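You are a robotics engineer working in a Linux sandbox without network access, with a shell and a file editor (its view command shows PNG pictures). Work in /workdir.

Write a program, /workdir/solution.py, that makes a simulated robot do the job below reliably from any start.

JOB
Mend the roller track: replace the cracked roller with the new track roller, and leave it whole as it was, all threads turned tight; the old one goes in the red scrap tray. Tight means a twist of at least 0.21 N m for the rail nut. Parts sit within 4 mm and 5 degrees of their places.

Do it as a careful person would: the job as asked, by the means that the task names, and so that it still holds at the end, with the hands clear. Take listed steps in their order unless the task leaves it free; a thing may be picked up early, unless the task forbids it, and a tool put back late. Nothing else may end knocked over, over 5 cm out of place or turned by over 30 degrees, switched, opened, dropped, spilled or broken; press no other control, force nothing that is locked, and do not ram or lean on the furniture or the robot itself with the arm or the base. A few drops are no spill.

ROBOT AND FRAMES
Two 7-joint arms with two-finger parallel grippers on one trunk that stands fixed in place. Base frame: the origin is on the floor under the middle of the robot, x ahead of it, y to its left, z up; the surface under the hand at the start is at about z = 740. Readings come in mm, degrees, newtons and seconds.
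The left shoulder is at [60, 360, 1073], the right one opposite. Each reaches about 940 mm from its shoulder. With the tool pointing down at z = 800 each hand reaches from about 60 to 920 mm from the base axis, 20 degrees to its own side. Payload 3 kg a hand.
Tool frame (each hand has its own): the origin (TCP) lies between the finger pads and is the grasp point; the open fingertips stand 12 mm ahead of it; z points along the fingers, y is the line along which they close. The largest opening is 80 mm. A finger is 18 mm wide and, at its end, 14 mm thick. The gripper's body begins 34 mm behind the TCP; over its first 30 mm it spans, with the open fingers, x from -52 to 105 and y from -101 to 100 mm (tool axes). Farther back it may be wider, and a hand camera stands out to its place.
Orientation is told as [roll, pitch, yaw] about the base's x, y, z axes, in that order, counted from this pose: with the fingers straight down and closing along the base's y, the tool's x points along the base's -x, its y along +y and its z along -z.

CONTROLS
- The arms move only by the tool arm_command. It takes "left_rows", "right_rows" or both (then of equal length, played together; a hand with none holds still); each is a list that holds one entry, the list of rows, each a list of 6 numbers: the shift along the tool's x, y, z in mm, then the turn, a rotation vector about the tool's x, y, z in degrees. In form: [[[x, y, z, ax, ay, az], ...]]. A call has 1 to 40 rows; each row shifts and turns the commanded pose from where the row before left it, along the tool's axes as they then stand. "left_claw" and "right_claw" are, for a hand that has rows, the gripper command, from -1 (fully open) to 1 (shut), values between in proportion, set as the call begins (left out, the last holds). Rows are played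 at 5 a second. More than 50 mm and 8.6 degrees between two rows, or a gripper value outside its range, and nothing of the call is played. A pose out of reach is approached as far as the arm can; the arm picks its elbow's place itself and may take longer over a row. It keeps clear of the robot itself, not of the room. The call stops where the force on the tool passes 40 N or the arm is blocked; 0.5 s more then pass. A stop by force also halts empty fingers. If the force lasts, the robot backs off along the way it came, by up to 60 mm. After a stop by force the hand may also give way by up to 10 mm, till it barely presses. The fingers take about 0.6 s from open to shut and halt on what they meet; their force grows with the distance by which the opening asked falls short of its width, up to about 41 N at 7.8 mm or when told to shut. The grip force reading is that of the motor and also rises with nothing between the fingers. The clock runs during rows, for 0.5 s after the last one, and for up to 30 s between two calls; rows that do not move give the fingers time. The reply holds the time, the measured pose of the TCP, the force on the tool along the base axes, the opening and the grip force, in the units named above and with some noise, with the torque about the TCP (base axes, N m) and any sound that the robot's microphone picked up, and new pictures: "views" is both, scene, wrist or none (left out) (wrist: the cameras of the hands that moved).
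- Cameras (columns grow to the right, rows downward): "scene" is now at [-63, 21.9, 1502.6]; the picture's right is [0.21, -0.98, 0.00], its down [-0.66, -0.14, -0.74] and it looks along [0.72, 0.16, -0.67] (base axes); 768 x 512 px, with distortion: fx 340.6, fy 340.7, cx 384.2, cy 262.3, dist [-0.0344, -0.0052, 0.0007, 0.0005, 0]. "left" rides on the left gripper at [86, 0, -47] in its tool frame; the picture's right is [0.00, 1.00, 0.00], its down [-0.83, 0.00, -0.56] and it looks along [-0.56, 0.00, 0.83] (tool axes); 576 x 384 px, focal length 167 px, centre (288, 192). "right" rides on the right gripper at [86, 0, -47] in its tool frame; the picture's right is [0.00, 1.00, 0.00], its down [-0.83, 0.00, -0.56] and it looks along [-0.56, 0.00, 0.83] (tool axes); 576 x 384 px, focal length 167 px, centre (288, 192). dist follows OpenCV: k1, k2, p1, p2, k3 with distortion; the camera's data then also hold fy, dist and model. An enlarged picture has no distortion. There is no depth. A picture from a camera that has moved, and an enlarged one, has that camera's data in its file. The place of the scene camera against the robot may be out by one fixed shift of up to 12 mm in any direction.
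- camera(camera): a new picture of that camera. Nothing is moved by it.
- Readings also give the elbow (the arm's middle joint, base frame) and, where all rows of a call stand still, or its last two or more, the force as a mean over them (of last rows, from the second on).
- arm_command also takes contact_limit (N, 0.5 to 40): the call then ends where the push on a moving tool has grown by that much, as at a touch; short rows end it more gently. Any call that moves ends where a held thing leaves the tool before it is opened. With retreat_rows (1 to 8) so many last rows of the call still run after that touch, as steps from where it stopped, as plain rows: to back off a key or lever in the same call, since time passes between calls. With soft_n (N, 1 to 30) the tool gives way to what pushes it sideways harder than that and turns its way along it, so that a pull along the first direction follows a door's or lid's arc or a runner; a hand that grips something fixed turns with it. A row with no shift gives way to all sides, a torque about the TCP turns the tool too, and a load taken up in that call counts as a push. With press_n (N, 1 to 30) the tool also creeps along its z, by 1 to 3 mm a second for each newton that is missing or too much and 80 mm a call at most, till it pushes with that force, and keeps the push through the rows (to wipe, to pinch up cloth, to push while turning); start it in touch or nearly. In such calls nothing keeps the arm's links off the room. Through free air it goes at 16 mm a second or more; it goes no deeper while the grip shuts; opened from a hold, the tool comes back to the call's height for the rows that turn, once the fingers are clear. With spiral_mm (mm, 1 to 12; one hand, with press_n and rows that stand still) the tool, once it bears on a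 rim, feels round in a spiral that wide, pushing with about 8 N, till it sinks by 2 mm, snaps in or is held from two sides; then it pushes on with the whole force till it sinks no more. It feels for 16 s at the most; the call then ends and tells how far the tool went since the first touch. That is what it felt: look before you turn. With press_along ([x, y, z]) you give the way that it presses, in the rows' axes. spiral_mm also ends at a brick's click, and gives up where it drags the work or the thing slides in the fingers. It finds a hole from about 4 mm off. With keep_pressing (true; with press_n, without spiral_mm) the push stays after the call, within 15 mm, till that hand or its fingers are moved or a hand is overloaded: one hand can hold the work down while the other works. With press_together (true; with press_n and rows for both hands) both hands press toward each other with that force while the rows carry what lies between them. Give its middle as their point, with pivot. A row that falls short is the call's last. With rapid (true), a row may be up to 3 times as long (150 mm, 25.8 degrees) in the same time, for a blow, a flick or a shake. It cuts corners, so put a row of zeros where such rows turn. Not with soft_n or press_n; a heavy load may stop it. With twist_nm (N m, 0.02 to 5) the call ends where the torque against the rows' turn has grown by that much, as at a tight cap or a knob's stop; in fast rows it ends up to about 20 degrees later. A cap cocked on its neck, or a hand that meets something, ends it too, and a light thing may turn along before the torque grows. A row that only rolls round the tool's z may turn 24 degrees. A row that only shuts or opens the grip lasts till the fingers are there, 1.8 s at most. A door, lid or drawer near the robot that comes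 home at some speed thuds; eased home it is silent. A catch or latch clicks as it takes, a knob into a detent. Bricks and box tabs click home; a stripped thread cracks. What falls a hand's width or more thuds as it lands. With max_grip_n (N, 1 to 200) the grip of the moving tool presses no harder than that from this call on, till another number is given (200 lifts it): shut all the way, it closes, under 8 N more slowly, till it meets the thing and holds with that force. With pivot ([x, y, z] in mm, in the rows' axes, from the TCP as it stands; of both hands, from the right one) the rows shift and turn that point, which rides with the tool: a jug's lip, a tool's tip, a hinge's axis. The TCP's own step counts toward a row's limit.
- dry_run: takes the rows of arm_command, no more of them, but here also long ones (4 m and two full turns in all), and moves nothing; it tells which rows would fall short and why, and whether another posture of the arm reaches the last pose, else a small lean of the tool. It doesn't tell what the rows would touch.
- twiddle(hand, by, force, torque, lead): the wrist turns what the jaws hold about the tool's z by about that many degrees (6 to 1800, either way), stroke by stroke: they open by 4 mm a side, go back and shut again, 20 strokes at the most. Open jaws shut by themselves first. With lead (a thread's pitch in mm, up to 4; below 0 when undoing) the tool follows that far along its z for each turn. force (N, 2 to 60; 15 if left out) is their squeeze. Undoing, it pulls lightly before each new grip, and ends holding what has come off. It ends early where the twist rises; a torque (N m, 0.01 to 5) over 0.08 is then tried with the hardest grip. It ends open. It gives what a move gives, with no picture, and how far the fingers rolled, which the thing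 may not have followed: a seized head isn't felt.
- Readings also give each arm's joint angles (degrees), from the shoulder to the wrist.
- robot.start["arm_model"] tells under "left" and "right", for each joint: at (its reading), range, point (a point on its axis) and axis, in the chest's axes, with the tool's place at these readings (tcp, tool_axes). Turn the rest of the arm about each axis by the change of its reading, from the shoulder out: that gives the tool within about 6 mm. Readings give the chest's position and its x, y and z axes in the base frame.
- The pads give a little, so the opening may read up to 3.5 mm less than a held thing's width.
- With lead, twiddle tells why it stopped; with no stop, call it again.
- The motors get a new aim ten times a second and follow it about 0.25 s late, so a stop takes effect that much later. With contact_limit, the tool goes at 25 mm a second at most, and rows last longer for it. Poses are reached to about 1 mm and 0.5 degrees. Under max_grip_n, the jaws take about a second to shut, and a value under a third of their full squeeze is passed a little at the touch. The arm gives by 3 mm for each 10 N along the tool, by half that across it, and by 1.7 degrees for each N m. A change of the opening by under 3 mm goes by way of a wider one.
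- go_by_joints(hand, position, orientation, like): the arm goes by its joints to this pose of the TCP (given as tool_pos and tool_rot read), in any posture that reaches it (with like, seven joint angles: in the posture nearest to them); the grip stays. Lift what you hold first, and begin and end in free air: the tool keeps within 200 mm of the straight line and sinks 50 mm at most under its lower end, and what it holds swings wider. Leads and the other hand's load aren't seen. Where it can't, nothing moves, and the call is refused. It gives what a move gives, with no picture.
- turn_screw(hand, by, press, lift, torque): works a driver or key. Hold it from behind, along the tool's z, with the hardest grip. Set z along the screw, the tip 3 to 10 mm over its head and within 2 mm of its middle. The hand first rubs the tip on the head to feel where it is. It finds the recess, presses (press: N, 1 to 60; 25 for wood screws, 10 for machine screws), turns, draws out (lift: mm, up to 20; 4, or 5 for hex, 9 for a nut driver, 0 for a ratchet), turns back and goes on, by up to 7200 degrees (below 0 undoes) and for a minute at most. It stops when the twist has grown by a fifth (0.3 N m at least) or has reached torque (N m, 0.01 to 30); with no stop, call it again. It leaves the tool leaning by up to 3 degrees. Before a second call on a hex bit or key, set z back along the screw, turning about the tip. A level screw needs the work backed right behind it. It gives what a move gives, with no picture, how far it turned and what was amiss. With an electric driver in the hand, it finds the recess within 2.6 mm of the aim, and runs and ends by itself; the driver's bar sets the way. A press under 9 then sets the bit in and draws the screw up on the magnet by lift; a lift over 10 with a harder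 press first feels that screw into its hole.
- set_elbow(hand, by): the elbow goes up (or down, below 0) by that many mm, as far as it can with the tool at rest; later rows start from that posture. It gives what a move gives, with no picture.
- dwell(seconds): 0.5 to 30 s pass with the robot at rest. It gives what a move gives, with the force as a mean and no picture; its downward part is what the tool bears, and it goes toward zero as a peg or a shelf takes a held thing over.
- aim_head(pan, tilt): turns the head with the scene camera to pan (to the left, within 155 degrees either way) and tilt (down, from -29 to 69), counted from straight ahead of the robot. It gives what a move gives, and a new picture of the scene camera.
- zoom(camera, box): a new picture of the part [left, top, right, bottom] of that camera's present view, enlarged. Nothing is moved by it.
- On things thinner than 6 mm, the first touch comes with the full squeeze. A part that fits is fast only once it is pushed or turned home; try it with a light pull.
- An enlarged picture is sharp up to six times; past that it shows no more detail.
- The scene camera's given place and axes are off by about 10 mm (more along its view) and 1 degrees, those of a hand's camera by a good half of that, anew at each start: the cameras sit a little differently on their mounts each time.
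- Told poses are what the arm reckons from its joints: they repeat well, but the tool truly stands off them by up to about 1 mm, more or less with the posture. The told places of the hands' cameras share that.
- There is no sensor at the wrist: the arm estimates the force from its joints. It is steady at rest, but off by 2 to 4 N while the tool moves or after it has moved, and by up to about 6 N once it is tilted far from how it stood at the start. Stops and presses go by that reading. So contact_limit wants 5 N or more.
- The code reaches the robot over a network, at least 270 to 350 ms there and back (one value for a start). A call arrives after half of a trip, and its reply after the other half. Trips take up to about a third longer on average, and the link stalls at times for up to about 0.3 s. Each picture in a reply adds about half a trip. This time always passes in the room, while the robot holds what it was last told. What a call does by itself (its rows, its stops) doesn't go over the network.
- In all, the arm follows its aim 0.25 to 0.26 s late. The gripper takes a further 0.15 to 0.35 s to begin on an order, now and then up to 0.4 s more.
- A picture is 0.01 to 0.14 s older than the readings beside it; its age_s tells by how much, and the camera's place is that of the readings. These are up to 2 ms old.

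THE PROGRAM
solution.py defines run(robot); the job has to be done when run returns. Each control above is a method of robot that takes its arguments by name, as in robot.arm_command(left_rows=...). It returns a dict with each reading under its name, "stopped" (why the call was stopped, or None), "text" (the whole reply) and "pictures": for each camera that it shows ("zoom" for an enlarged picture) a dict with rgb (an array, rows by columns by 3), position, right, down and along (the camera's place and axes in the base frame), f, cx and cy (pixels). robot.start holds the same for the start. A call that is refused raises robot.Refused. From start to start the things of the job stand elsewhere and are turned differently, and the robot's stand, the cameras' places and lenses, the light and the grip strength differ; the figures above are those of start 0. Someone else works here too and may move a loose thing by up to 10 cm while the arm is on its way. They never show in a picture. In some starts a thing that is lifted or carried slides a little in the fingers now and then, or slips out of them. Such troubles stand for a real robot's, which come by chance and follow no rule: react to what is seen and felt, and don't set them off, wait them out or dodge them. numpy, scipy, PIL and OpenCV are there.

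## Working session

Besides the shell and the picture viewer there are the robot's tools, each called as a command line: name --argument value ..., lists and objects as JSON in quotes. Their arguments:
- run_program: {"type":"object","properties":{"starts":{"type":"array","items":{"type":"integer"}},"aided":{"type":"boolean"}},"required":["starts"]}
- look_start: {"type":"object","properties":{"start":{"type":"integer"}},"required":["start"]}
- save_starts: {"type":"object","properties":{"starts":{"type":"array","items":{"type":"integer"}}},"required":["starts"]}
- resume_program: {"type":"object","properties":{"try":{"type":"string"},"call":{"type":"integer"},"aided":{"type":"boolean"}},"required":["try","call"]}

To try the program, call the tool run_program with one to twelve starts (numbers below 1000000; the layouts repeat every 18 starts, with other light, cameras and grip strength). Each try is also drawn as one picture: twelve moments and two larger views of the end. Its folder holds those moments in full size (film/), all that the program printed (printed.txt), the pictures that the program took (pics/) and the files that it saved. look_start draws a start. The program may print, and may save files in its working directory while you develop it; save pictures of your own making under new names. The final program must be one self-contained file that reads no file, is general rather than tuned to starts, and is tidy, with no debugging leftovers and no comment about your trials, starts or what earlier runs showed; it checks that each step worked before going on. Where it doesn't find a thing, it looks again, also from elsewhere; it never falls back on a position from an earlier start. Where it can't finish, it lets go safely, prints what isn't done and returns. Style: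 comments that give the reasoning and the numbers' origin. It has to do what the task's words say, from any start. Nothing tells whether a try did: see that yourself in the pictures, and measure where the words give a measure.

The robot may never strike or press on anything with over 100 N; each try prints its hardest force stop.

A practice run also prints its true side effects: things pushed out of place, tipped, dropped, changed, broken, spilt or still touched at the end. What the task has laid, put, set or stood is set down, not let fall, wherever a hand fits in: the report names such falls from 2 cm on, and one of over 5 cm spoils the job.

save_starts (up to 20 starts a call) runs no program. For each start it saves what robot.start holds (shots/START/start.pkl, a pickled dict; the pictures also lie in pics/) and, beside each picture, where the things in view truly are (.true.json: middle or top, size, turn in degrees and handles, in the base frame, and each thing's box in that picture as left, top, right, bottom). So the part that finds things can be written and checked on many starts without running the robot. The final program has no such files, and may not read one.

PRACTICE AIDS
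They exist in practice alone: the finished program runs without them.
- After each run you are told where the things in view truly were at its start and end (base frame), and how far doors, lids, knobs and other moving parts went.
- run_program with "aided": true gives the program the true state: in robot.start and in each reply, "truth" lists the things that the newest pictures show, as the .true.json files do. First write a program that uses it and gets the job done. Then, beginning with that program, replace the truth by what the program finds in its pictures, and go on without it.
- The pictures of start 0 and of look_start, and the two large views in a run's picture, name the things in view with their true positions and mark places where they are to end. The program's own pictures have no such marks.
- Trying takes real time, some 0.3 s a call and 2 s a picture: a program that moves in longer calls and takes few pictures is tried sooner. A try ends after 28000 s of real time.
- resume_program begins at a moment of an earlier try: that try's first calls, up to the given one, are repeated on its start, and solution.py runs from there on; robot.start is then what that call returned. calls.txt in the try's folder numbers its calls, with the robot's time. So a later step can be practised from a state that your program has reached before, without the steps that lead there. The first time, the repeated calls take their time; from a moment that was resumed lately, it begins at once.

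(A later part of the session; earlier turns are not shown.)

run_program --starts '[48,49,50,51,52,53,54,55,56,57,58,59]' --aided true

```text
start 48: the program ran to its end; ended at 1140 s after 460 calls; force stops 0; side effects: none; picture: runs/031_start48/film.png
truly, at the start (base frame, mm): track roller middle [628.0, 200.0, 785.0], turned -90.0 degrees; track roller middle [775.0, 522.0, 771.0], turned -68.0 degrees; track roller middle [778.0, 200.0, 785.0], turned -90.0 degrees; track roller middle [853.0, 200.0, 785.0], turned -90.0 degrees; guide rail middle [740.0, 315.0, 810.0], turned -90.0 degrees; guide rail middle [740.0, 85.0, 810.0], turned -90.0 degrees; rail nut middle [740.0, 315.0, 839.0], turned -90.0 degrees; rail nut middle [740.0, 85.0, 839.0], turned -90.0 degrees; cracked roller middle [703.0, 200.0, 785.0], turned -90.0 degrees; red scrap tray top [740.0, -170.0, 745.0], turned -90.0 degrees; red scrap tray middle [740.0, -170.0, 760.0], turned -90.0 degrees; roller rest middle [775.0, 522.0, 749.0], turned -68.0 degrees
truly, at the end (base frame, mm): track roller middle [628.0, 200.0, 785.0], turned -90.0 degrees; track roller middle [702.0, 201.0, 785.0], turned -90.0 degrees; track roller middle [777.0, 200.0, 785.0], turned -90.0 degrees; track roller middle [853.0, 200.0, 785.0], turned -90.0 degrees; guide rail middle [740.0, 315.0, 810.0], turned -90.0 degrees; guide rail middle [741.0, 85.0, 810.0], turned 90.0 degrees; rail nut middle [740.0, 315.0, 839.0], turned 64.0 degrees; rail nut middle [740.0, 85.0, 839.0], turned -141.0 degrees; cracked roller middle [744.0, -170.0, 770.0], turned -180.0 degrees; red scrap tray top [740.0, -170.0, 745.0], turned -90.0 degrees
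[123 356s] Setback: the right rail has left the fingers.
[207 582s] Setback: the new roller has left the fingers.
[365 936s] The left nut holds against 0.24 N m.
[453 1122s] The right nut holds against 0.40 N m.
[456 1125s] The track is mended.

start 49: the program ran to its end; ended at 1410 s after 582 calls; force stops 0; side effects: none; picture: runs/031_start49/film.png
truly, at the start (base frame, mm): track roller middle [528.0, 50.0, 785.0], turned -90.0 degrees; track roller middle [669.0, 325.0, 765.0], turned 74.0 degrees; track roller middle [678.0, 50.0, 785.0], turned -90.0 degrees; track roller middle [753.0, 50.0, 785.0], turned -90.0 degrees; guide rail middle [640.0, 165.0, 810.0], turned -90.0 degrees; guide rail middle [640.0, -65.0, 810.0], turned -90.0 degrees; rail nut middle [640.0, 165.0, 839.0], turned -90.0 degrees; rail nut middle [640.0, -65.0, 839.0], turned -90.0 degrees; cracked roller middle [603.0, 50.0, 785.0], turned -90.0 degrees; red scrap tray top [640.0, -320.0, 745.0], turned -90.0 degrees; roller rest middle [560.0, 370.0, 749.0], turned -90.0 degrees; red scrap tray middle [640.0, -320.0, 760.0], turned -90.0 degrees; leaflet middle [858.0, 470.0, 873.0], turned -84.0 degrees
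truly, at the end (base frame, mm): track roller middle [528.0, 50.0, 785.0], turned -90.0 degrees; track roller middle [602.0, 50.0, 785.0], turned 90.0 degrees; track roller middle [678.0, 50.0, 785.0], turned -90.0 degrees; track roller middle [753.0, 50.0, 785.0], turned -90.0 degrees; guide rail middle [640.0, 165.0, 810.0], turned -90.0 degrees; guide rail middle [640.0, -65.0, 810.0], turned -90.0 degrees; rail nut middle [640.0, 165.0, 839.0], turned -44.0 degrees; rail nut middle [640.0, -65.0, 839.0], turned 86.0 degrees; cracked roller middle [641.0, -320.0, 770.0], turned -180.0 degrees; red scrap tray top [640.0, -320.0, 745.0], turned -90.0 degrees
[124 388s] Setback: the right rail has left the fingers.
[145 447s] Setback: the right rail has left the fingers.
[185 550s] Setback: the cracked roller has left the fingers.
[226 652s] Setback: the cracked roller has left the fingers.
[447 1141s] The left nut holds against 0.32 N m.
[575 1390s] The right nut holds against 0.25 N m.
[578 1394s] The track is mended.

start 50: the program ran to its end; ended at 301 s after 114 calls; force stops 0; side effects: none; picture: runs/031_start50/film.png
truly, at the start (base frame, mm): track roller middle [628.0, 200.0, 785.0], turned -90.0 degrees; track roller middle [799.0, 553.0, 771.0], turned -114.0 degrees; track roller middle [778.0, 200.0, 785.0], turned -90.0 degrees; track roller middle [853.0, 200.0, 785.0], turned -90.0 degrees; guide rail middle [740.0, 315.0, 810.0], turned -90.0 degrees; guide rail middle [740.0, 85.0, 810.0], turned -90.0 degrees; rail nut middle [740.0, 315.0, 839.0], turned -90.0 degrees; rail nut middle [740.0, 85.0, 839.0], turned -90.0 degrees; cracked roller middle [703.0, 200.0, 785.0], turned -90.0 degrees; red scrap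 tray top [740.0, -170.0, 745.0], turned -90.0 degrees; red scrap tray middle [740.0, -170.0, 760.0], turned -90.0 degrees; roller rest middle [799.0, 554.0, 749.0], turned -114.0 degrees
truly, at the end (base frame, mm): track roller middle [628.0, 200.0, 785.0], turned -90.0 degrees; track roller middle [799.0, 553.0, 771.0], turned -114.0 degrees; track roller middle [778.0, 200.0, 785.0], turned -90.0 degrees; track roller middle [853.0, 200.0, 785.0], turned -90.0 degrees; guide rail middle [741.0, 315.0, 810.0], turned -90.0 degrees; guide rail middle [740.0, 85.0, 810.0], turned -90.0 degrees; rail nut middle [742.0, 279.0, 798.0], turned 30.0 degrees; rail nut middle [740.0, 85.0, 839.0], turned -90.0 degrees; cracked roller middle [702.0, 200.0, 785.0], turned -90.0 degrees; red scrap tray top [740.0, -170.0, 745.0], turned -90.0 degrees
[56 168s] Setback: the left nut has left the fingers.
[75 239s] Setback: the fingers met something on their way to the left nut.
[81 248s] Setback: the fingers met something on their way to the left nut.
[87 256s] Setback: the fingers met something on their way to the left nut.
[93 264s] Setback: the fingers met something on their way to the left nut.
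[99 272s] Setback: the fingers met something on their way to the left nut.
[105 281s] Setback: the fingers met something on their way to the left nut.
[111 289s] Setback: the fingers met something on their way to the left nut.
[111 289s] Giving up, as there were too many setbacks.
[111 289s] Not done: take off the left nut, take off the right nut, take off the left rail, take off the right rail, take off the cracked roller, lay the cracked roller in the tray, fit the new roller, fit the left rail, fit the right rail, screw the left nut tight, screw the right nut tight.

start 51: the program ran to its end; ended at 1376 s after 560 calls; force stops 0; side effects: none; picture: runs/031_start51/film.png
truly, at the start (base frame, mm): track roller middle [628.0, 150.0, 785.0], turned -90.0 degrees; track roller middle [490.0, 252.0, 765.0], turned 102.0 degrees; track roller middle [778.0, 150.0, 785.0], turned -90.0 degrees; track roller middle [853.0, 150.0, 785.0], turned -90.0 degrees; guide rail middle [740.0, 265.0, 810.0], turned -90.0 degrees; guide rail middle [740.0, 35.0, 810.0], turned -90.0 degrees; rail nut middle [740.0, 265.0, 839.0], turned -90.0 degrees; rail nut middle [740.0, 35.0, 839.0], turned -90.0 degrees; cracked roller middle [703.0, 150.0, 785.0], turned -90.0 degrees; red scrap tray top [740.0, -220.0, 745.0], turned -90.0 degrees; roller rest middle [660.0, 470.0, 749.0], turned -90.0 degrees; red scrap tray middle [740.0, -220.0, 760.0], turned -90.0 degrees
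truly, at the end (base frame, mm): track roller middle [628.0, 150.0, 785.0], turned -90.0 degrees; track roller middle [703.0, 150.0, 785.0], turned 90.0 degrees; track roller middle [778.0, 150.0, 785.0], turned -90.0 degrees; track roller middle [853.0, 150.0, 785.0], turned -90.0 degrees; guide rail middle [740.0, 265.0, 810.0], turned -90.0 degrees; guide rail middle [740.0, 36.0, 810.0], turned -90.0 degrees; rail nut middle [740.0, 265.0, 839.0], turned 33.0 degrees; rail nut middle [740.0, 35.0, 839.0], turned -149.0 degrees; cracked roller middle [742.0, -219.0, 770.0], turned -180.0 degrees; red scrap tray top [740.0, -220.0, 745.0], turned -90.0 degrees
[155 452s] Setback: the cracked roller has left the fingers.
[176 508s] Setback: the cracked roller has left the fingers.
[201 570s] Setback: the cracked roller has left the fingers.
[244 681s] Setback: the new roller has left the fingers.
[265 743s] Setback: the new roller has left the fingers.
[444 1137s] The left nut holds against 0.34 N m.
[552 1357s] The right nut holds against 0.24 N m.
[555 1360s] The track is mended.

start 52: the program ran to its end; ended at 1084 s after 434 calls; force stops 0; side effects: none; picture: runs/031_start52/film.png
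truly, at the start (base frame, mm): track roller middle [627.0, 200.0, 785.0], turned -90.0 degrees; track roller middle [815.0, 506.0, 765.0], turned -93.0 degrees; track roller middle [777.0, 200.0, 785.0], turned -90.0 degrees; track roller middle [852.0, 200.0, 785.0], turned -90.0 degrees; guide rail middle [740.0, 315.0, 810.0], turned -90.0 degrees; guide rail middle [740.0, 85.0, 810.0], turned -90.0 degrees; rail nut middle [740.0, 315.0, 839.0], turned -90.0 degrees; rail nut middle [740.0, 85.0, 839.0], turned -90.0 degrees; cracked roller middle [702.0, 200.0, 785.0], turned -90.0 degrees; red scrap tray top [740.0, -170.0, 745.0], turned -90.0 degrees; roller rest middle [660.0, 520.0, 749.0], turned -90.0 degrees
truly, at the end (base frame, mm): track roller middle [627.0, 200.0, 785.0], turned -90.0 degrees; track roller middle [703.0, 200.0, 785.0], turned -90.0 degrees; track roller middle [777.0, 200.0, 785.0], turned -90.0 degrees; track roller middle [852.0, 200.0, 785.0], turned -90.0 degrees; guide rail middle [739.0, 315.0, 810.0], turned -90.0 degrees; guide rail middle [740.0, 85.0, 810.0], turned -90.0 degrees; rail nut middle [740.0, 315.0, 839.0], turned -50.0 degrees; rail nut middle [740.0, 85.0, 839.0], turned 173.0 degrees; cracked roller middle [740.0, -170.0, 770.0], turned -180.0 degrees; red scrap tray top [740.0, -170.0, 745.0], turned -90.0 degrees
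[135 394s] Setback: the cracked roller has left the fingers.
[337 872s] The left nut holds against 0.31 N m.
[427 1066s] The right nut holds against 0.27 N m.
[430 1069s] The track is mended.

start 53: the program ran to its end; ended at 540 s after 198 calls; force stops 0; side effects: none; picture: runs/031_start53/film.png
truly, at the start (base frame, mm): track roller middle [528.0, 150.0, 785.0], turned -90.0 degrees; track roller middle [630.0, 477.0, 771.0], turned -54.0 degrees; track roller middle [678.0, 150.0, 785.0], turned -90.0 degrees; track roller middle [753.0, 150.0, 785.0], turned -90.0 degrees; guide rail middle [640.0, 265.0, 810.0], turned -90.0 degrees; guide rail middle [640.0, 35.0, 810.0], turned -90.0 degrees; rail nut middle [640.0, 265.0, 839.0], turned -90.0 degrees; rail nut middle [640.0, 35.0, 839.0], turned -90.0 degrees; cracked roller middle [603.0, 150.0, 785.0], turned -90.0 degrees; red scrap tray top [640.0, -220.0, 745.0], turned -90.0 degrees; red scrap tray middle [640.0, -220.0, 760.0], turned -90.0 degrees; roller rest middle [630.0, 477.0, 749.0], turned -54.0 degrees
truly, at the end (base frame, mm): track roller middle [527.0, 150.0, 785.0], turned -90.0 degrees; track roller middle [630.0, 477.0, 771.0], turned -54.0 degrees; track roller middle [678.0, 150.0, 785.0], turned -90.0 degrees; track roller middle [753.0, 150.0, 785.0], turned -90.0 degrees; guide rail middle [471.0, 433.0, 760.0], turned -120.0 degrees; guide rail middle [562.0, -79.0, 760.0], turned -90.0 degrees; rail nut middle [435.0, 342.0, 749.0], turned -40.0 degrees; rail nut middle [428.0, -177.0, 749.0], turned 63.0 degrees; cracked roller middle [583.0, 150.0, 794.0], turned -91.0 degrees; red scrap tray top [640.0, -220.0, 745.0], turned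 -90.0 degrees
[6 14s] Setback: the left hand's camera doesn't make out the track.
[12 27s] Setback: the left hand's camera doesn't make out the track.
[18 39s] Setback: the left hand's camera doesn't make out the track.
[152 425s] Setback: the cracked roller has left the fingers.
[170 475s] Setback: the fingers met something on their way to the cracked roller.
[174 483s] Setback: the fingers met something on their way to the cracked roller.
[178 491s] Setback: the fingers met something on their way to the cracked roller.
[182 500s] Setback: the fingers met something on their way to the cracked roller.
[186 508s] Setback: the fingers met something on their way to the cracked roller.
[190 517s] Setback: the fingers met something on their way to the cracked roller.
[194 527s] Setback: the fingers met something on their way to the cracked roller.
[194 527s] Giving up, as there were too many setbacks.
[194 527s] Not done: take off the cracked roller, lay the cracked roller in the tray, fit the new roller, fit the left rail, fit the right rail, screw the left nut tight, screw the right nut tight.

start 54: the program ran to its end; ended at 974 s after 345 calls; force stops 0; side effects: none; picture: runs/031_start54/film.png
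truly, at the start (base frame, mm): track roller middle [627.0, 200.0, 785.0], turned -90.0 degrees; track roller middle [571.0, 489.0, 771.0], turned -103.0 degrees; track roller middle [777.0, 200.0, 785.0], turned -90.0 degrees; track roller middle [852.0, 200.0, 785.0], turned -90.0 degrees; guide rail middle [740.0, 315.0, 810.0], turned -90.0 degrees; guide rail middle [740.0, 85.0, 810.0], turned -90.0 degrees; rail nut middle [740.0, 315.0, 839.0], turned -90.0 degrees; rail nut middle [740.0, 85.0, 839.0], turned -90.0 degrees; cracked roller middle [702.0, 200.0, 785.0], turned -90.0 degrees; red scrap tray top [740.0, -170.0, 745.0], turned -90.0 degrees; roller rest middle [571.0, 489.0, 749.0], turned -103.0 degrees; red scrap tray middle [740.0, -170.0, 760.0], turned -90.0 degrees
truly, at the end (base frame, mm): track roller middle [627.0, 200.0, 785.0], turned -90.0 degrees; track roller middle [703.0, 200.0, 785.0], turned -90.0 degrees; track roller middle [777.0, 200.0, 785.0], turned -90.0 degrees; track roller middle [852.0, 200.0, 785.0], turned -90.0 degrees; guide rail middle [740.0, 315.0, 810.0], turned -90.0 degrees; guide rail middle [717.0, 58.0, 764.0], turned -90.0 degrees; rail nut middle [686.0, 416.0, 749.0], turned -105.0 degrees; rail nut middle [526.0, -133.0, 749.0], turned -3.0 degrees; cracked roller middle [742.0, -170.0, 770.0], turned -180.0 degrees; red scrap tray top [740.0, -170.0, 745.0], turned -90.0 degrees; roller rest middle [569.0, 490.0, 749.0], turned -103.0 degrees
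[57 172s] Setback: the left nut has left the fingers.
[168 496s] Setback: the cracked roller has left the fingers.
[258 714s] Setback: the left rail has left the fingers.
[301 837s] Setback: the right rail has left the fingers.
[317 901s] Setback: the fingers met something on their way to the right rail.
[321 908s] Setback: the fingers met something on their way to the right rail.
[325 918s] Setback: the fingers met something on their way to the right rail.
[329 930s] Setback: the fingers met something on their way to the right rail.
[333 936s] Setback: the fingers met something on their way to the right rail.
[337 948s] Setback: the fingers met something on their way to the right rail.
[341 960s] Setback: the fingers met something on their way to the right rail.
[341 960s] Giving up, as there were too many setbacks.
[341 960s] Not done: fit the right rail, screw the left nut tight, screw the right nut tight.

start 55: the program ran to its end; ended at 809 s after 282 calls; force stops 0; side effects: none; picture: runs/031_start55/film.png
truly, at the start (base frame, mm): track roller middle [678.0, 150.0, 785.0], turned -90.0 degrees; track roller middle [860.0, 457.0, 765.0], turned 67.0 degrees; track roller middle [828.0, 150.0, 785.0], turned -90.0 degrees; track roller middle [903.0, 150.0, 785.0], turned -90.0 degrees; guide rail middle [790.0, 265.0, 810.0], turned -90.0 degrees; guide rail middle [790.0, 35.0, 810.0], turned -90.0 degrees; rail nut middle [790.0, 265.0, 839.0], turned -90.0 degrees; rail nut middle [790.0, 35.0, 839.0], turned -90.0 degrees; cracked roller middle [753.0, 150.0, 785.0], turned -90.0 degrees; red scrap tray top [790.0, -220.0, 745.0], turned -90.0 degrees; red scrap tray middle [790.0, -220.0, 760.0], turned -90.0 degrees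; roller rest middle [710.0, 470.0, 749.0], turned -90.0 degrees
truly, at the end (base frame, mm): track roller middle [678.0, 150.0, 785.0], turned -90.0 degrees; track roller middle [864.0, 394.0, 765.0], turned 99.0 degrees; track roller middle [828.0, 150.0, 785.0], turned -90.0 degrees; track roller middle [903.0, 150.0, 785.0], turned -90.0 degrees; guide rail middle [588.0, 452.0, 760.0], turned 0.0 degrees; guide rail middle [597.0, -88.0, 760.0], turned -90.0 degrees; rail nut middle [508.0, 380.0, 749.0], turned 71.0 degrees; rail nut middle [516.0, -169.0, 749.0], turned 83.0 degrees; cracked roller middle [793.0, -218.0, 770.0], turned 180.0 degrees; red scrap tray top [790.0, -220.0, 745.0], turned -90.0 degrees
[106 331s] Setback: the left rail has left the fingers.
[142 444s] Setback: the right rail has left the fingers.
[182 564s] Setback: the cracked roller has left the fingers.
[257 767s] Setback: the left arm falls short of its goal.
[260 771s] Setback: the left arm falls short of its goal.
[263 775s] Setback: the left arm falls short of its goal.
[266 779s] Setback: the left arm falls short of its goal.
[269 784s] Setback: the left arm falls short of its goal.
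[272 788s] Setback: the left arm falls short of its goal.
[275 792s] Setback: the left arm falls short of its goal.
[278 796s] Setback: the left arm falls short of its goal.
[278 796s] Giving up, as there were too many setbacks.
[278 796s] Not done: fit the new roller, fit the left rail, fit the right rail, screw the left nut tight, screw the right nut tight.

start 56: the program ran to its end; ended at 1372 s after 520 calls; force stops 0; side effects: none; picture: runs/031_start56/film.png
truly, at the start (base frame, mm): track roller middle [578.0, 200.0, 785.0], turned -90.0 degrees; track roller middle [643.0, 493.0, 771.0], turned -54.0 degrees; track roller middle [728.0, 200.0, 785.0], turned -90.0 degrees; track roller middle [803.0, 200.0, 785.0], turned -90.0 degrees; guide rail middle [690.0, 315.0, 810.0], turned -90.0 degrees; guide rail middle [690.0, 85.0, 810.0], turned -90.0 degrees; rail nut middle [690.0, 315.0, 839.0], turned -90.0 degrees; rail nut middle [690.0, 85.0, 839.0], turned -90.0 degrees; cracked roller middle [653.0, 200.0, 785.0], turned -90.0 degrees; red scrap tray top [690.0, -170.0, 745.0], turned -90.0 degrees; roller rest middle [643.0, 493.0, 749.0], turned -54.0 degrees; red scrap tray middle [690.0, -170.0, 760.0], turned -90.0 degrees
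truly, at the end (base frame, mm): track roller middle [578.0, 200.0, 785.0], turned -90.0 degrees; track roller middle [652.0, 201.0, 785.0], turned -90.0 degrees; track roller middle [728.0, 200.0, 785.0], turned -90.0 degrees; track roller middle [803.0, 200.0, 785.0], turned -90.0 degrees; guide rail middle [690.0, 316.0, 810.0], turned -90.0 degrees; guide rail middle [691.0, 85.0, 810.0], turned -90.0 degrees; rail nut middle [690.0, 315.0, 839.0], turned 51.0 degrees; rail nut middle [690.0, 85.0, 839.0], turned 36.0 degrees; cracked roller middle [693.0, -170.0, 770.0], turned -180.0 degrees; red scrap tray top [690.0, -170.0, 745.0], turned -90.0 degrees
[107 330s] Setback: the left rail has left the fingers.
[225 648s] Setback: the left rail has left the fingers.
[265 769s] Setback: the right rail has left the fingers.
[401 1071s] The left nut holds against 0.40 N m.
[413 1101s] Setback: the right nut has left the fingers.
[512 1351s] The right nut holds against 0.31 N m.
[515 1356s] The track is mended.

start 57: the program ran to its end; ended at 1698 s after 681 calls; force stops 0; side effects: none; picture: runs/031_start57/film.png
truly, at the start (base frame, mm): track roller middle [578.0, 150.0, 785.0], turned -90.0 degrees; track roller middle [463.0, 471.0, 765.0], turned 94.0 degrees; track roller middle [728.0, 150.0, 785.0], turned -90.0 degrees; track roller middle [803.0, 150.0, 785.0], turned -90.0 degrees; guide rail middle [690.0, 265.0, 810.0], turned -90.0 degrees; guide rail middle [690.0, 35.0, 810.0], turned -90.0 degrees; rail nut middle [690.0, 265.0, 839.0], turned -90.0 degrees; rail nut middle [690.0, 35.0, 839.0], turned -90.0 degrees; cracked roller middle [653.0, 150.0, 785.0], turned -90.0 degrees; red scrap tray top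 [690.0, -220.0, 745.0], turned -90.0 degrees; red scrap tray middle [690.0, -220.0, 760.0], turned -90.0 degrees; roller rest middle [610.0, 470.0, 749.0], turned -90.0 degrees
truly, at the end (base frame, mm): track roller middle [578.0, 150.0, 785.0], turned -90.0 degrees; track roller middle [652.0, 150.0, 785.0], turned -90.0 degrees; track roller middle [728.0, 150.0, 785.0], turned -90.0 degrees; track roller middle [803.0, 150.0, 785.0], turned -90.0 degrees; guide rail middle [690.0, 265.0, 810.0], turned 90.0 degrees; guide rail middle [691.0, 35.0, 810.0], turned -90.0 degrees; rail nut middle [690.0, 265.0, 839.0], turned 14.0 degrees; rail nut middle [690.0, 35.0, 839.0], turned -177.0 degrees; cracked roller middle [693.0, -219.0, 770.0], turned -180.0 degrees; red scrap tray top [690.0, -220.0, 745.0], turned -90.0 degrees
[58 169s] Setback: the left nut has left the fingers.
[84 242s] Setback: the left nut has left the fingers.
[158 461s] Setback: the left rail has left the fingers.
[198 592s] Setback: the right rail has left the fingers.
[397 1165s] Setback: the fingers met something on their way to the left nut.
[401 1179s] Setback: the fingers met something on their way to the left nut.
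[566 1465s] The left nut holds against 0.42 N m.
[674 1680s] The right nut holds against 0.39 N m.
[677 1683s] The track is mended.

start 58: the program ran to its end; ended at 768 s after 248 calls; force stops 0; side effects: rb cracked on the floor; picture: runs/031_start58/film.png
truly, at the start (base frame, mm): track roller middle [578.0, 100.0, 785.0], turned -90.0 degrees; track roller middle [719.0, 300.0, 765.0], turned 1.0 degrees; track roller middle [728.0, 100.0, 785.0], turned -90.0 degrees; track roller middle [803.0, 100.0, 785.0], turned -90.0 degrees; guide rail middle [690.0, 215.0, 810.0], turned -90.0 degrees; guide rail middle [690.0, -15.0, 810.0], turned -90.0 degrees; rail nut middle [690.0, 215.0, 839.0], turned -90.0 degrees; rail nut middle [690.0, -15.0, 839.0], turned -90.0 degrees; cracked roller middle [653.0, 100.0, 785.0], turned -90.0 degrees; red scrap tray top [690.0, -270.0, 745.0], turned -90.0 degrees; red scrap tray middle [690.0, -270.0, 760.0], turned -90.0 degrees; roller rest middle [610.0, 420.0, 749.0], turned -90.0 degrees
truly, at the end (base frame, mm): track roller middle [577.0, 100.0, 785.0], turned -90.0 degrees; track roller middle [719.0, 300.0, 765.0], turned 1.0 degrees; track roller middle [728.0, 100.0, 785.0], turned -90.0 degrees; track roller middle [803.0, 100.0, 785.0], turned -90.0 degrees; guide rail middle [490.0, 406.0, 760.0], turned -180.0 degrees; guide rail middle [561.0, -133.0, 760.0], turned -90.0 degrees; rail nut middle [742.0, 398.0, 749.0], turned -41.0 degrees; rail nut middle [462.0, -215.0, 749.0], turned 43.0 degrees; cracked roller middle [1060.0, -174.0, 25.0], turned -106.0 degrees; red scrap tray top [690.0, -270.0, 745.0], turned -90.0 degrees
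[91 292s] Setback: the right nut has left the fingers.
[163 488s] Setback: the cracked roller has left the fingers.
[244 748s] Giving up, as the cracked roller is nowhere to be seen.
[244 748s] Not done: take off the cracked roller, lay the cracked roller in the tray, fit the new roller, fit the left rail, fit the right rail, screw the left nut tight, screw the right nut tight.

start 59: the program ran to its end; ended at 1453 s after 560 calls; force stops 0; side effects: none; picture: runs/031_start59/film.png
truly, at the start (base frame, mm): track roller middle [628.0, 150.0, 785.0], turned -90.0 degrees; track roller middle [733.0, 332.0, 765.0], turned -5.0 degrees; track roller middle [778.0, 150.0, 785.0], turned -90.0 degrees; track roller middle [853.0, 150.0, 785.0], turned -90.0 degrees; guide rail middle [740.0, 265.0, 810.0], turned -90.0 degrees; guide rail middle [740.0, 35.0, 810.0], turned -90.0 degrees; rail nut middle [740.0, 265.0, 839.0], turned -90.0 degrees; rail nut middle [740.0, 35.0, 839.0], turned -90.0 degrees; cracked roller middle [703.0, 150.0, 785.0], turned -90.0 degrees; red scrap tray top [740.0, -220.0, 745.0], turned -90.0 degrees; red scrap tray middle [740.0, -220.0, 760.0], turned -90.0 degrees; roller rest middle [660.0, 470.0, 749.0], turned -90.0 degrees
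truly, at the end (base frame, mm): track roller middle [628.0, 150.0, 785.0], turned -90.0 degrees; track roller middle [703.0, 150.0, 785.0], turned -90.0 degrees; track roller middle [778.0, 150.0, 785.0], turned -90.0 degrees; track roller middle [853.0, 150.0, 785.0], turned -90.0 degrees; guide rail middle [739.0, 265.0, 810.0], turned -90.0 degrees; guide rail middle [741.0, 35.0, 810.0], turned -90.0 degrees; rail nut middle [740.0, 265.0, 839.0], turned 79.0 degrees; rail nut middle [740.0, 35.0, 839.0], turned 134.0 degrees; cracked roller middle [743.0, -219.0, 770.0], turned 180.0 degrees; red scrap tray top [740.0, -220.0, 745.0], turned -90.0 degrees
[91 290s] Setback: the right nut has left the fingers.
[224 633s] Setback: the left rail has left the fingers.
[245 695s] Setback: the left rail has left the fingers.
[286 830s] Setback: the right arm falls short of its goal.
[327 941s] Setback: the right rail has left the fingers.
[445 1218s] The left nut holds against 0.40 N m.
[553 1434s] The right nut holds against 0.49 N m.
[556 1438s] The track is mended.
```

```bash
cd /workdir && ls && ls src dev && wc -l src/*.py && ls runs | tail -30
```

```text
__pycache__
bak
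dev
log.txt
pics
runs
shots
solution.py
src
start0
dev:
base.py
best.sh
build.sh
cal.pkl
debug.py
e1.py
e10.py
e11.py
e12.py
e13.py
e2.py
e3.py
e4.py
e5.py
e6.py
e7.py
e8.py
e9.py
ed.py
held.py
inject.py
j6.sh
lay.py
lg.sh
m0.png
m1.png
mont.py
off.py
only_survey.py
ortho.py
reg.py
t1.py
t2.py
t3.py
t4.py
t5.py
t6.py
t7.py
t8.py
tv.py
tw.py
v.png
w.png
x1.py

src:
00_head.py
10_geometry.py
20_sizes.py
30_vision.py
40_search.py
50_robot.py
60_bench.py
70_handling.py
80_job.py
    9 src/00_head.py
   92 src/10_geometry.py
   28 src/20_sizes.py
  322 src/30_vision.py
   93 src/40_search.py
  240 src/50_robot.py
  247 src/60_bench.py
  253 src/70_handling.py
  301 src/80_job.py
 1585 total
024_start36
025_start35
025_start37
025_start38
025_start39
025_start40
025_start41
025_start42
025_start43
025_start44
025_start45
025_start46
025_start47
026_start35
027_start35
028_start35
029_start35
030_start37
031_start48
031_start49
031_start50
031_start51
031_start52
031_start53
031_start54
031_start55
031_start56
031_start57
031_start58
031_start59
```

```bash
cd /workdir && cat src/00_head.py src/10_geometry.py src/20_sizes.py src/30_vision.py
```

```text
"""Mend the roller track: nuts off, rails off, cracked roller to the tray, new roller in, rails
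on, nuts on and tight.

The track is bolted down, so it serves as the gauge against which the cameras are corrected.
The left hand does the work on the track. The tray is beyond its reach, so it lays the cracked
roller on the table for the right hand. Every part is looked at just before it is gripped, in
the fingers before it is fitted, and again once it has been let go.
"""

from contextlib import suppress
from itertools import islice

import cv2
import numpy as np
from scipy import ndimage
from scipy.optimize import least_squares
from scipy.spatial.transform import Rotation


# --------------------------------------------------------------------------------------------
# Poses: 4 x 4 matrices in mm; angles in degrees.
# --------------------------------------------------------------------------------------------

def pose(x=0.0, y=0.0, z=0.0, roll=0.0, pitch=0.0, yaw=0.0):
    T = np.eye(4)
    T[:3, :3] = Rotation.from_euler("xyz", [roll, pitch, yaw], degrees=True).as_matrix()
    T[:3, 3] = x, y, z
    return T


def inverse(T):
    return np.linalg.inv(T)


def apply(T, points):
    return np.asarray(points, float) @ T[:3, :3].T + T[:3, 3]


def nudged(T, step):
    """T shifted by step[:3] and turned about its own origin by step[3:], both in base axes."""
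    moved = T.copy()
    moved[:3, :3] = Rotation.from_rotvec(step[3:], degrees=True).as_matrix() @ T[:3, :3]
    moved[:3, 3] += step[:3]
    return moved


def difference(A, B):
    """The step that nudges A to B."""
    turn = Rotation.from_matrix(B[:3, :3] @ A[:3, :3].T).as_rotvec(degrees=True)
    return np.r_[B[:3, 3] - A[:3, 3], turn]


def raised(T, by):
    return pose(z=by) @ T


def at_height(T, z):
    return raised(T, z - T[2, 3])


def placed(T, at):
    """T shifted to the place of another pose."""
    return pose(*(at[:3, 3] - T[:3, 3])) @ T


def heading(T):
    return np.degrees(np.arctan2(T[1, 0], T[0, 0]))


def levelled(T):
    return pose(*T[:3, 3], yaw=heading(T))


def wrap(angle, period=360.0):
    return (angle + period / 2) % period - period / 2


def angle_between(a, b):
    return np.degrees(np.arctan2(np.linalg.norm(np.cross(a, b)), np.dot(a, b)))


def ramp(value, zero, one):
    return np.clip((value - zero) / (one - zero), 0.0, 1.0)


def grid(*axes):
    return np.stack(np.meshgrid(*axes, indexing="ij"), -1).reshape(-1, len(axes))


def box_corners(low, high):
    return grid(*zip(low, high))


def box_points(low, high, step=6.0):
    """Points on the surface of a box."""
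    low, high = np.asarray(low, float), np.asarray(high, float)
    points = grid(*[np.linspace(a, b, int(np.ceil((b - a) / step)) + 1) for a, b in zip(low, high)])
    return points[((points == low) | (points == high)).any(1)]


UP = np.array([0.0, 0.0, 1.0])
# --------------------------------------------------------------------------------------------
# Sizes of the parts (mm), as measured on them. A part's frame lies at its middle with z up and
# x along its length; the track's frame lies on the table under its middle, x along the rails.
# --------------------------------------------------------------------------------------------

TABLE_Z = 740.0
NUT_RADIUS, NUT_HEIGHT, NUT_COLLAR = 15.0, 18.0, 6.0
RAIL_LENGTH, RAIL_WIDTH, RAIL_HEIGHT = 296.0, 22.0, 40.0
ROLLER_RADIUS, TUBE_LENGTH, AXLE_LENGTH = 25.0, 194.0, 233.0
TRAY_LENGTH, TRAY_WIDTH, TRAY_HEIGHT, TRAY_FLOOR = 290.0, 120.0, 40.0, 5.0
REST_HEIGHT = 18.0
FRAME_HEIGHT = 50.0
ROLLER_X, ROLLER_Z = (-112.5, -37.5, 37.5, 112.5), 45.0
DOWEL_X, DOWEL_TOP = 75.0, 62.0
STUD_Y, SHANK_TOP, STUD_TOP = 115.0, 90.0, 106.0
THREAD_PITCH, THREAD_LENGTH = 1.25, 7.8         # M8; the nut's way from the stud's tip to the rail
TIGHT = 0.21                                    # N m, as the job asks

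# The track's frame as boxes (low corner, high corner): side bars, cross bars, feet, dowels, studs.
FRAME = np.array([((x - length / 2, y - width / 2, 0), (x + length / 2, y + width / 2, height))
                  for xs, ys, length, width, height in (([0], (-STUD_Y, STUD_Y), 300, 22, FRAME_HEIGHT),
                                                        ((-140, 140), [0], 20, 208, 16),
                                                        ((-120, 120), (-138, 138), 30, 24, 8),
                                                        ((-DOWEL_X, DOWEL_X), (-STUD_Y, STUD_Y), 6, 6, DOWEL_TOP),
                                                        ([0], (-STUD_Y, STUD_Y), 8, 8, STUD_TOP))
                  for x in xs for y in ys])




# --------------------------------------------------------------------------------------------
# Seeing: the outline of a part's model is fitted to the colour edges in one or more pictures.
# --------------------------------------------------------------------------------------------

def hue_saturation_value(rgb):
    hsv = cv2.cvtColor(np.float32(rgb).reshape(-1, 1, 3), cv2.COLOR_RGB2HSV).reshape(rgb.shape)
    return hsv[..., 0], hsv[..., 1], hsv[..., 2]


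# Each gives 0..1. The limits lie midway to the nearest other colour on the bench, and are
# soft, since brightness and colour cast differ between cameras.
def orange(rgb):
    hue, saturation, value = hue_saturation_value(rgb)
    return ramp(hue, 5, 10) * ramp(hue, 38, 30) * ramp(saturation, 0.55, 0.72) * ramp(value, 35, 60)


def red(rgb):
    hue, saturation, value = hue_saturation_value(rgb)
    return ramp(abs(wrap(hue + 4)), 18, 12) * ramp(saturation, 0.35, 0.55) * ramp(value, 20, 35)


def blue(rgb):
    hue, saturation, value = hue_saturation_value(rgb)
    return ramp(hue, 203, 213) * ramp(hue, 275, 255) * ramp(saturation, 0.25, 0.42) * ramp(value, 18, 30)


def green(rgb):
    hue, saturation, _ = hue_saturation_value(rgb)
    return ramp(hue, 70, 100) * ramp(hue, 216, 208) * ramp(saturation, 0.07, 0.16)


def table_top(rgb):
    hue, saturation, _ = hue_saturation_value(rgb)
    return ramp(hue, 135, 155) * ramp(hue, 212, 202) * ramp(saturation, 0.08, 0.14)


def brown(rgb):
    hue, saturation, _ = hue_saturation_value(rgb)
    return ramp(hue, 10, 20) * ramp(hue, 75, 55) * ramp(saturation, 0.14, 0.22) * ramp(saturation, 0.72, 0.55)


def grey(rgb):
    _, saturation, value = hue_saturation_value(rgb)
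    return ramp(saturation, 0.22, 0.14) * (1 - 0.7 * green(rgb)) * ramp(value, 25, 45)


def circle(radius, corners):
    angles = np.arange(corners) * 2 * np.pi / corners
    return np.c_[radius * np.cos(angles), radius * np.sin(angles)]


def rounded_rectangle(length, width, radius):
    outline = []
    for quarter, (sx, sy) in enumerate([(1, 1), (-1, 1), (-1, -1), (1, -1)]):
        angles = np.radians(90 * quarter + np.linspace(0, 90, 4))
        outline += list(zip(sx * (length / 2 - radius) + radius * np.cos(angles),
                            sy * (width / 2 - radius) + radius * np.sin(angles)))
    return np.array(outline)


class Prism:
    """An outline drawn out along z, kept as sample points on the edges between its faces.

    A camera sees an edge as part of the outline where just one of its two faces is turned
    toward it. Bores and uncoloured ends border on a face that never counts as seen."""

    def __init__(self, outline, bottom, top, spacing, colour, bores=(), ends=True, taper=0, frame=np.eye(4)):
        self.colour, self.ends = colour, ends
        count = len(outline)
        lid, base, unseen = count, count + 1, count + 2
        low = np.c_[outline - taper * np.sign(outline), np.full(count, bottom)]
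        high = np.c_[outline, np.full(count, top)]
        normals = np.r_[np.cross(np.roll(low, -1, 0) - low, high - low), [UP * ends, -UP * ends, 0 * UP]]
        anchors = np.r_[low, [high[0], low[0], low[0]]]
        edges = []
        for i in range(count):
            j = (i + 1) % count
            edges += [(high[i], high[j], lid, i), (low[i], low[j], i, base), (low[j], high[j], i, j)]
        for x, z, radius in bores:
            ring = np.c_[circle(radius, 20) + (x, 0), np.full(20, z)]
            faces = (unseen, lid) if z == top else (base, unseen)
            edges += [(a, b, *faces) for a, b in zip(ring, np.roll(ring, -1, 0))]
        samples = []
        for a, b, left, right in edges:
            pieces = int(np.ceil(np.linalg.norm(b - a) / spacing))
            samples += [(a + (b - a) * (k + 0.5) / pieces, (b - a) / pieces, left, right)
                        for k in range(pieces)]
        points, tangents, self.left, self.right = map(np.array, zip(*samples))
        self.points, self.anchors = apply(frame, points), apply(frame, anchors)
        self.tangents, self.normals = tangents @ frame[:3, :3].T, normals @ frame[:3, :3].T
        self.half = abs(self.points).max(0)
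        self.dark_beyond = np.maximum(self.left, self.right) >= (unseen if ends else lid)

    def outline(self, eye):
        """Points, tangents (part on their left) and dark-beyond flags as seen from eye."""
        facing = np.einsum("ij,ij->i", eye - self.anchors, self.normals) > 0
        sense = facing[self.left].astype(int) - facing[self.right]
        shown = sense != 0
        return self.points[shown], self.tangents[shown] * sense[shown, None], self.dark_beyond[shown]


NUT = Prism(circle(NUT_RADIUS - 0.7 * abs(np.sin(np.arange(48) * np.pi / 4)), 48),
            NUT_COLLAR - NUT_HEIGHT / 2, NUT_HEIGHT / 2, 1.3, blue, bores=[(0, NUT_HEIGHT / 2, 6.3)])
RAIL = Prism(rounded_rectangle(RAIL_LENGTH, RAIL_WIDTH, 4), -RAIL_HEIGHT / 2, RAIL_HEIGHT / 2, 3, orange,
             bores=[(x, z, radius) for x, radius in ((-DOWEL_X, 3.5), (0, 4.5), (DOWEL_X, 3.5))
                    for z in (-RAIL_HEIGHT / 2, RAIL_HEIGHT / 2)])
ROLLER, CRACKED_ROLLER = [Prism(circle(ROLLER_RADIUS, 48), -TUBE_LENGTH / 2, TUBE_LENGTH / 2, 4, colour,
                                ends=False, frame=pose(pitch=90)) for colour in (grey, brown)]
TRAY = Prism(rounded_rectangle(TRAY_LENGTH, TRAY_WIDTH, 10), -TRAY_HEIGHT / 2, TRAY_HEIGHT / 2, 5, red,
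             taper=2)
TRACK = [(shape, pose(y=y, z=FRAME_HEIGHT + z))
         for shape, z in ((RAIL, RAIL_HEIGHT / 2), (NUT, RAIL_HEIGHT + NUT_HEIGHT / 2))
         for y in (STUD_Y, -STUD_Y)]


class View:
    """An undistorted picture and where it was taken from."""

    def __init__(self, picture, mount, gains=1.0, screens=()):
        self.rgb = cv2.GaussianBlur(np.float32(picture["rgb"] * gains), (0, 0), 0.6)
        self.told = np.eye(4)
        axes = np.c_[picture["right"], picture["down"], picture["along"]]
        self.told[:3, :3] = Rotation.from_matrix(axes).as_matrix()
        self.told[:3, 3] = picture["position"]
        self.f = picture["f"]
        self.centre = np.array([picture["cx"], picture["cy"]]) - 0.5
        self.size = np.array(self.rgb.shape[1::-1])
        self.screens = screens          # (pose, boxes) of all that may block the sight
        self.remount(mount)

    def remount(self, mount):
        """mount: where the camera truly sits, in the frame of its told place."""
        self.pose = self.told @ mount
        self.eye = self.pose[:3, 3]

    def project(self, points):
        local = (np.asarray(points) - self.eye) @ self.pose[:3, :3]
        return self.centre + self.f * local[..., :2] / np.maximum(local[..., 2:], 1e-3)

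    def on_plane(self, pixels, z):
        pixels = np.atleast_2d(pixels)
        rays = np.c_[(pixels - self.centre) / self.f, np.ones(len(pixels))] @ self.pose[:3, :3].T
        return self.eye + rays * (z - self.eye[2]) / np.minimum(rays[:, 2:], -1e-3)

    def shows(self, points):
        """Whether the points lie in the picture and not behind a screen."""
        pixels = self.project(points)
        shown = ((pixels > 3) & (pixels < self.size - 4)).all(-1)
        shown &= np.linalg.norm(points - self.eye, axis=-1) > 36        # nothing nearer is pictured
        for frame, boxes in self.screens:
            eye = apply(inverse(frame), self.eye)
            rays = apply(inverse(frame), points) - eye + 1e-9
            for low, high in boxes:
                if not ((low - 12 < eye) & (eye < high + 12)).all():    # not the camera's own housing
                    a, b = (low - eye) / rays, (high - eye) / rays
                    enter, leave = np.minimum(a, b).max(-1), np.maximum(a, b).min(-1)
                    shown &= ~((enter < leave) & (enter < 1) & (leave > 0))
        return shown

    def sample(self, pixels, image=None):
        """The picture (or an image of its size) at an n x m array of pixels."""
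        pixels = np.float32(np.clip(pixels, -1, self.size))
        return cv2.remap(self.rgb if image is None else image, pixels, None, cv2.INTER_LINEAR,
                         borderMode=cv2.BORDER_REPLICATE)

    def colours(self, shape, T):
        """The colours along the core of a shape at T, as far as it is in sight."""
        core = apply(T, shape.half * grid(np.linspace(-0.7, 0.7, 15), (-0.5, 0, 0.5), [0.3]))
        return self.sample(self.project(core)[None])[0, self.shows(core)]


class Scan:
    """The edge strength along short lines across the expected outline of a shape."""

    STEP = 0.5          # px between samples on a line
    FLANK = 5           # samples to either side at which the two colours of an edge are read

    def __init__(self, view, shape, T, reach):
        local, tangents, dark_beyond = shape.outline(apply(inverse(T), view.eye))
        shown = view.shows(apply(T, local))
        self.view, self.local, self.points = view, local[shown], apply(T, local[shown])
        self.pixels = view.project(self.points)
        along = (view.project(apply(T, self.local + 0.01 * tangents[shown])) - self.pixels) / 0.01
        length = np.linalg.norm(along, axis=1) + 1e-9
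        self.normals = np.c_[-along[:, 1], along[:, 0]] / length[:, None]
        self.weights = np.minimum(length / 2, 2.0)      # samples close together in the picture tell the same
        self.crosswise = abs(tangents[shown, 0]) < 0.9 * np.linalg.norm(tangents[shown], axis=1)
        half = int(reach / self.STEP)
        self.offsets = np.arange(-half, half + 1) * self.STEP
        self.strength = np.zeros((len(self.points), len(self.offsets)))
        if len(self.points):
            self.strength = self.measure(shape, half, dark_beyond[shown, None])

    def measure(self, shape, half, dark_beyond):
        flank = self.FLANK
        line = np.arange(-half - flank, half + flank + 1) * self.STEP
        colours = self.view.sample(self.pixels[:, None] + line[:, None] * self.normals[:, None])
        inner, outer = colours[:, :-2 * flank], colours[:, 2 * flank:]
        slope = np.linalg.norm(colours[:, 2:] - colours[:, :-2], axis=2)[:, flank - 1:1 - flank]
        darker = ramp(outer.max(2) / (inner.max(2) + 1), 0.95, 0.75)
        # A glossy flank mirrors its surroundings, so a strong edge counts even where the colour fades.
        fitting = 0.4 + 0.6 * shape.colour(inner)
        if shape.ends:
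            fitting *= np.maximum((1 - shape.colour(outer)) * np.where(dark_beyond, shape.colour(inner), 1),
                                  dark_beyond * darker)
        else:
            fitting *= (1 - 0.6 * green(inner)) * (1 - orange(inner)) * np.where(dark_beyond, 0.3 + 0.7 * darker, 1)
        self.slope = slope
        return slope * fitting

    def jacobian(self, origin):
        """How far each line's edge moves (px) for each unit of a nudge about origin."""
        steps = [np.broadcast_to(axis, self.points.shape) for axis in np.eye(3)]
        steps += [np.radians(np.cross(axis, self.points - origin)) for axis in np.eye(3)]
        return np.stack([((self.view.project(self.points + 0.01 * step) - self.pixels) * self.normals).sum(1)
                         for step in steps], 1) / 0.01

    def edges(self):
        """The offset of the strongest edge on each line, and its weight (0 if there is none)."""
        rows = np.arange(len(self.points))
        if not len(rows):
            return np.zeros(0), np.zeros(0)
        slope = self.slope
        crest = (slope[:, 1:-1] >= slope[:, :-2]) & (slope[:, 1:-1] > slope[:, 2:])
        strength = self.strength[:, 1:-1] * crest
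        best = strength.argmax(1)
        before, peak, after = [slope[rows, best + k] for k in range(3)]
        shift = np.clip(0.5 * (after - before) / np.maximum(2 * peak - before - after, 1e-6), -1, 1)
        return self.offsets[best + 1] + shift * self.STEP, self.weights * ramp(strength[rows, best], 3, 8)


def scan_all(parts, views, T, reach):
    return [Scan(view, shape, T @ place, reach) for view in views for shape, place in parts]


def fit(parts, views, start, freedom):
    """Fit a rigid group of (shape, place in the group) to the views.

    The columns of freedom are the nudges by which the start may be off. Returns the pose and
    the share of its outline that lies on an edge."""
    T, total = start, np.zeros(freedom.shape[1])
    random = np.random.default_rng(0)

    def slopes(scans):
        return np.concatenate([scan.jacobian(T[:3, 3]) for scan in scans]) @ freedom

    # First the outline is moved as a whole, so that single stray edges can't mislead it.
    for share in (1.0, 0.35):
        J = slopes(scan_all(parts, views, T, 1))
        if len(J) < 12:
            return start, 0.0
        reach = np.clip(2 * share * np.percentile(np.linalg.norm(J, axis=1), 80), 4, 70)
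        scans = scan_all(parts, views, T, reach)
        merit = np.concatenate([scan.weights[:, None] * scan.strength ** 2 / (scan.strength ** 2 + 100)
                                for scan in scans])
        best, spread = np.zeros(len(total)), share
        for blur in np.geomspace(max(reach / 8, 1.0), 1.0, 7):
            smooth = ndimage.gaussian_filter1d(merit, blur / Scan.STEP, axis=1, mode="constant")
            smooth[:, [0, -1]] = 0
            trials = np.r_[[best], best + spread * random.standard_normal((300, len(best)))]
            columns = np.clip(np.rint(trials @ J.T / Scan.STEP).astype(int) + merit.shape[1] // 2,
                              0, merit.shape[1] - 1)
            score = smooth[np.arange(len(J)), columns].sum(1)
            best = trials[np.argmax(score * (1 - 0.01 * ((total + trials) ** 2).sum(1)))]
            spread *= 0.6
        T, total = nudged(T, freedom @ best), total + best

    # Then least squares on the nearest edges, with less and less say for the outliers.
    for reach, tolerance in ((5, 2.0), (4, 1.2), (3, 0.8), (2.5, 0.6)):
        scans = scan_all(parts, views, T, reach)
        offsets, weights = map(np.concatenate, zip(*[scan.edges() for scan in scans]))
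        J, step = slopes(scans), np.zeros(len(total))
        for _ in range(4):
            say = weights / (1 + ((offsets - J @ step) / tolerance) ** 2)
            step = np.linalg.solve(J.T @ (J * say[:, None]) + np.eye(len(step)), J.T @ (say * offsets) - total)
        T, total = nudged(T, freedom @ step), total + step
    found = weights * (abs(offsets - J @ step) < 1.2)
    expected = np.concatenate([scan.weights for scan in scans])
    crosswise = np.concatenate([scan.crosswise for scan in scans])
    # Only the few edges that run across a bar tell its place along itself, so they get half the say.
    return T, np.mean([found[these].sum() / max(expected[these].sum(), 12) for these in (crosswise, ...)])


def leeway(x=0, y=0, z=0, roll=0, pitch=0, yaw=0, axes=np.eye(4)):
    """A freedom for fit: so many mm and degrees along and about the axes of a pose."""
    sizes = np.array([x, y, z, roll, pitch, yaw], float)
    return (np.kron(np.eye(2), axes[:3, :3]) * sizes)[:, sizes > 0]


def calibrate(sightings, parts, track, mount_error, part_freedom):
    """Find how a camera truly sits on its mount, from views of the track.

    sightings: (view, pose of the track as fitted in that view alone). Every part may move by
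    part_freedom from its place on the track. Returns the mount and the parts' poses."""
    count = part_freedom.shape[1]
    mount_scale = np.repeat(mount_error, 3)

    def unpack(x):
        steps = x[6:].reshape(len(parts), count)
        return (nudged(np.eye(4), x[:6] * mount_scale),
                [nudged(track @ place, part_freedom @ step) for (_, place), step in zip(parts, steps)])

    def residuals(x, matches):
        mount, poses = unpack(x)
        for view, _ in sightings:
            view.remount(mount)
        return np.concatenate([0.3 * x] + [
            np.sqrt(weights) * (((scan.view.project(apply(poses[i], scan.local)) - scan.pixels)
                                 * scan.normals).sum(1) - offsets) for i, scan, offsets, weights in matches])

    x = np.zeros(6 + count * len(parts))
    expected = [[seen @ place for _, place in parts] for _, seen in sightings]
    for loss in ("soft_l1", "cauchy", "cauchy"):
        scans = [(i, Scan(view, shape, poses[i], 3)) for (view, _), poses in zip(sightings, expected)
                 for i, (shape, _) in enumerate(parts)]
        matches = [(i, scan, *scan.edges()) for i, scan in scans]
        x = least_squares(residuals, x, args=(matches,), loss=loss, f_scale=0.6, max_nfev=40).x
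        residuals(x, matches)
        expected = [unpack(x)[1]] * len(sightings)
    return unpack(x)
```

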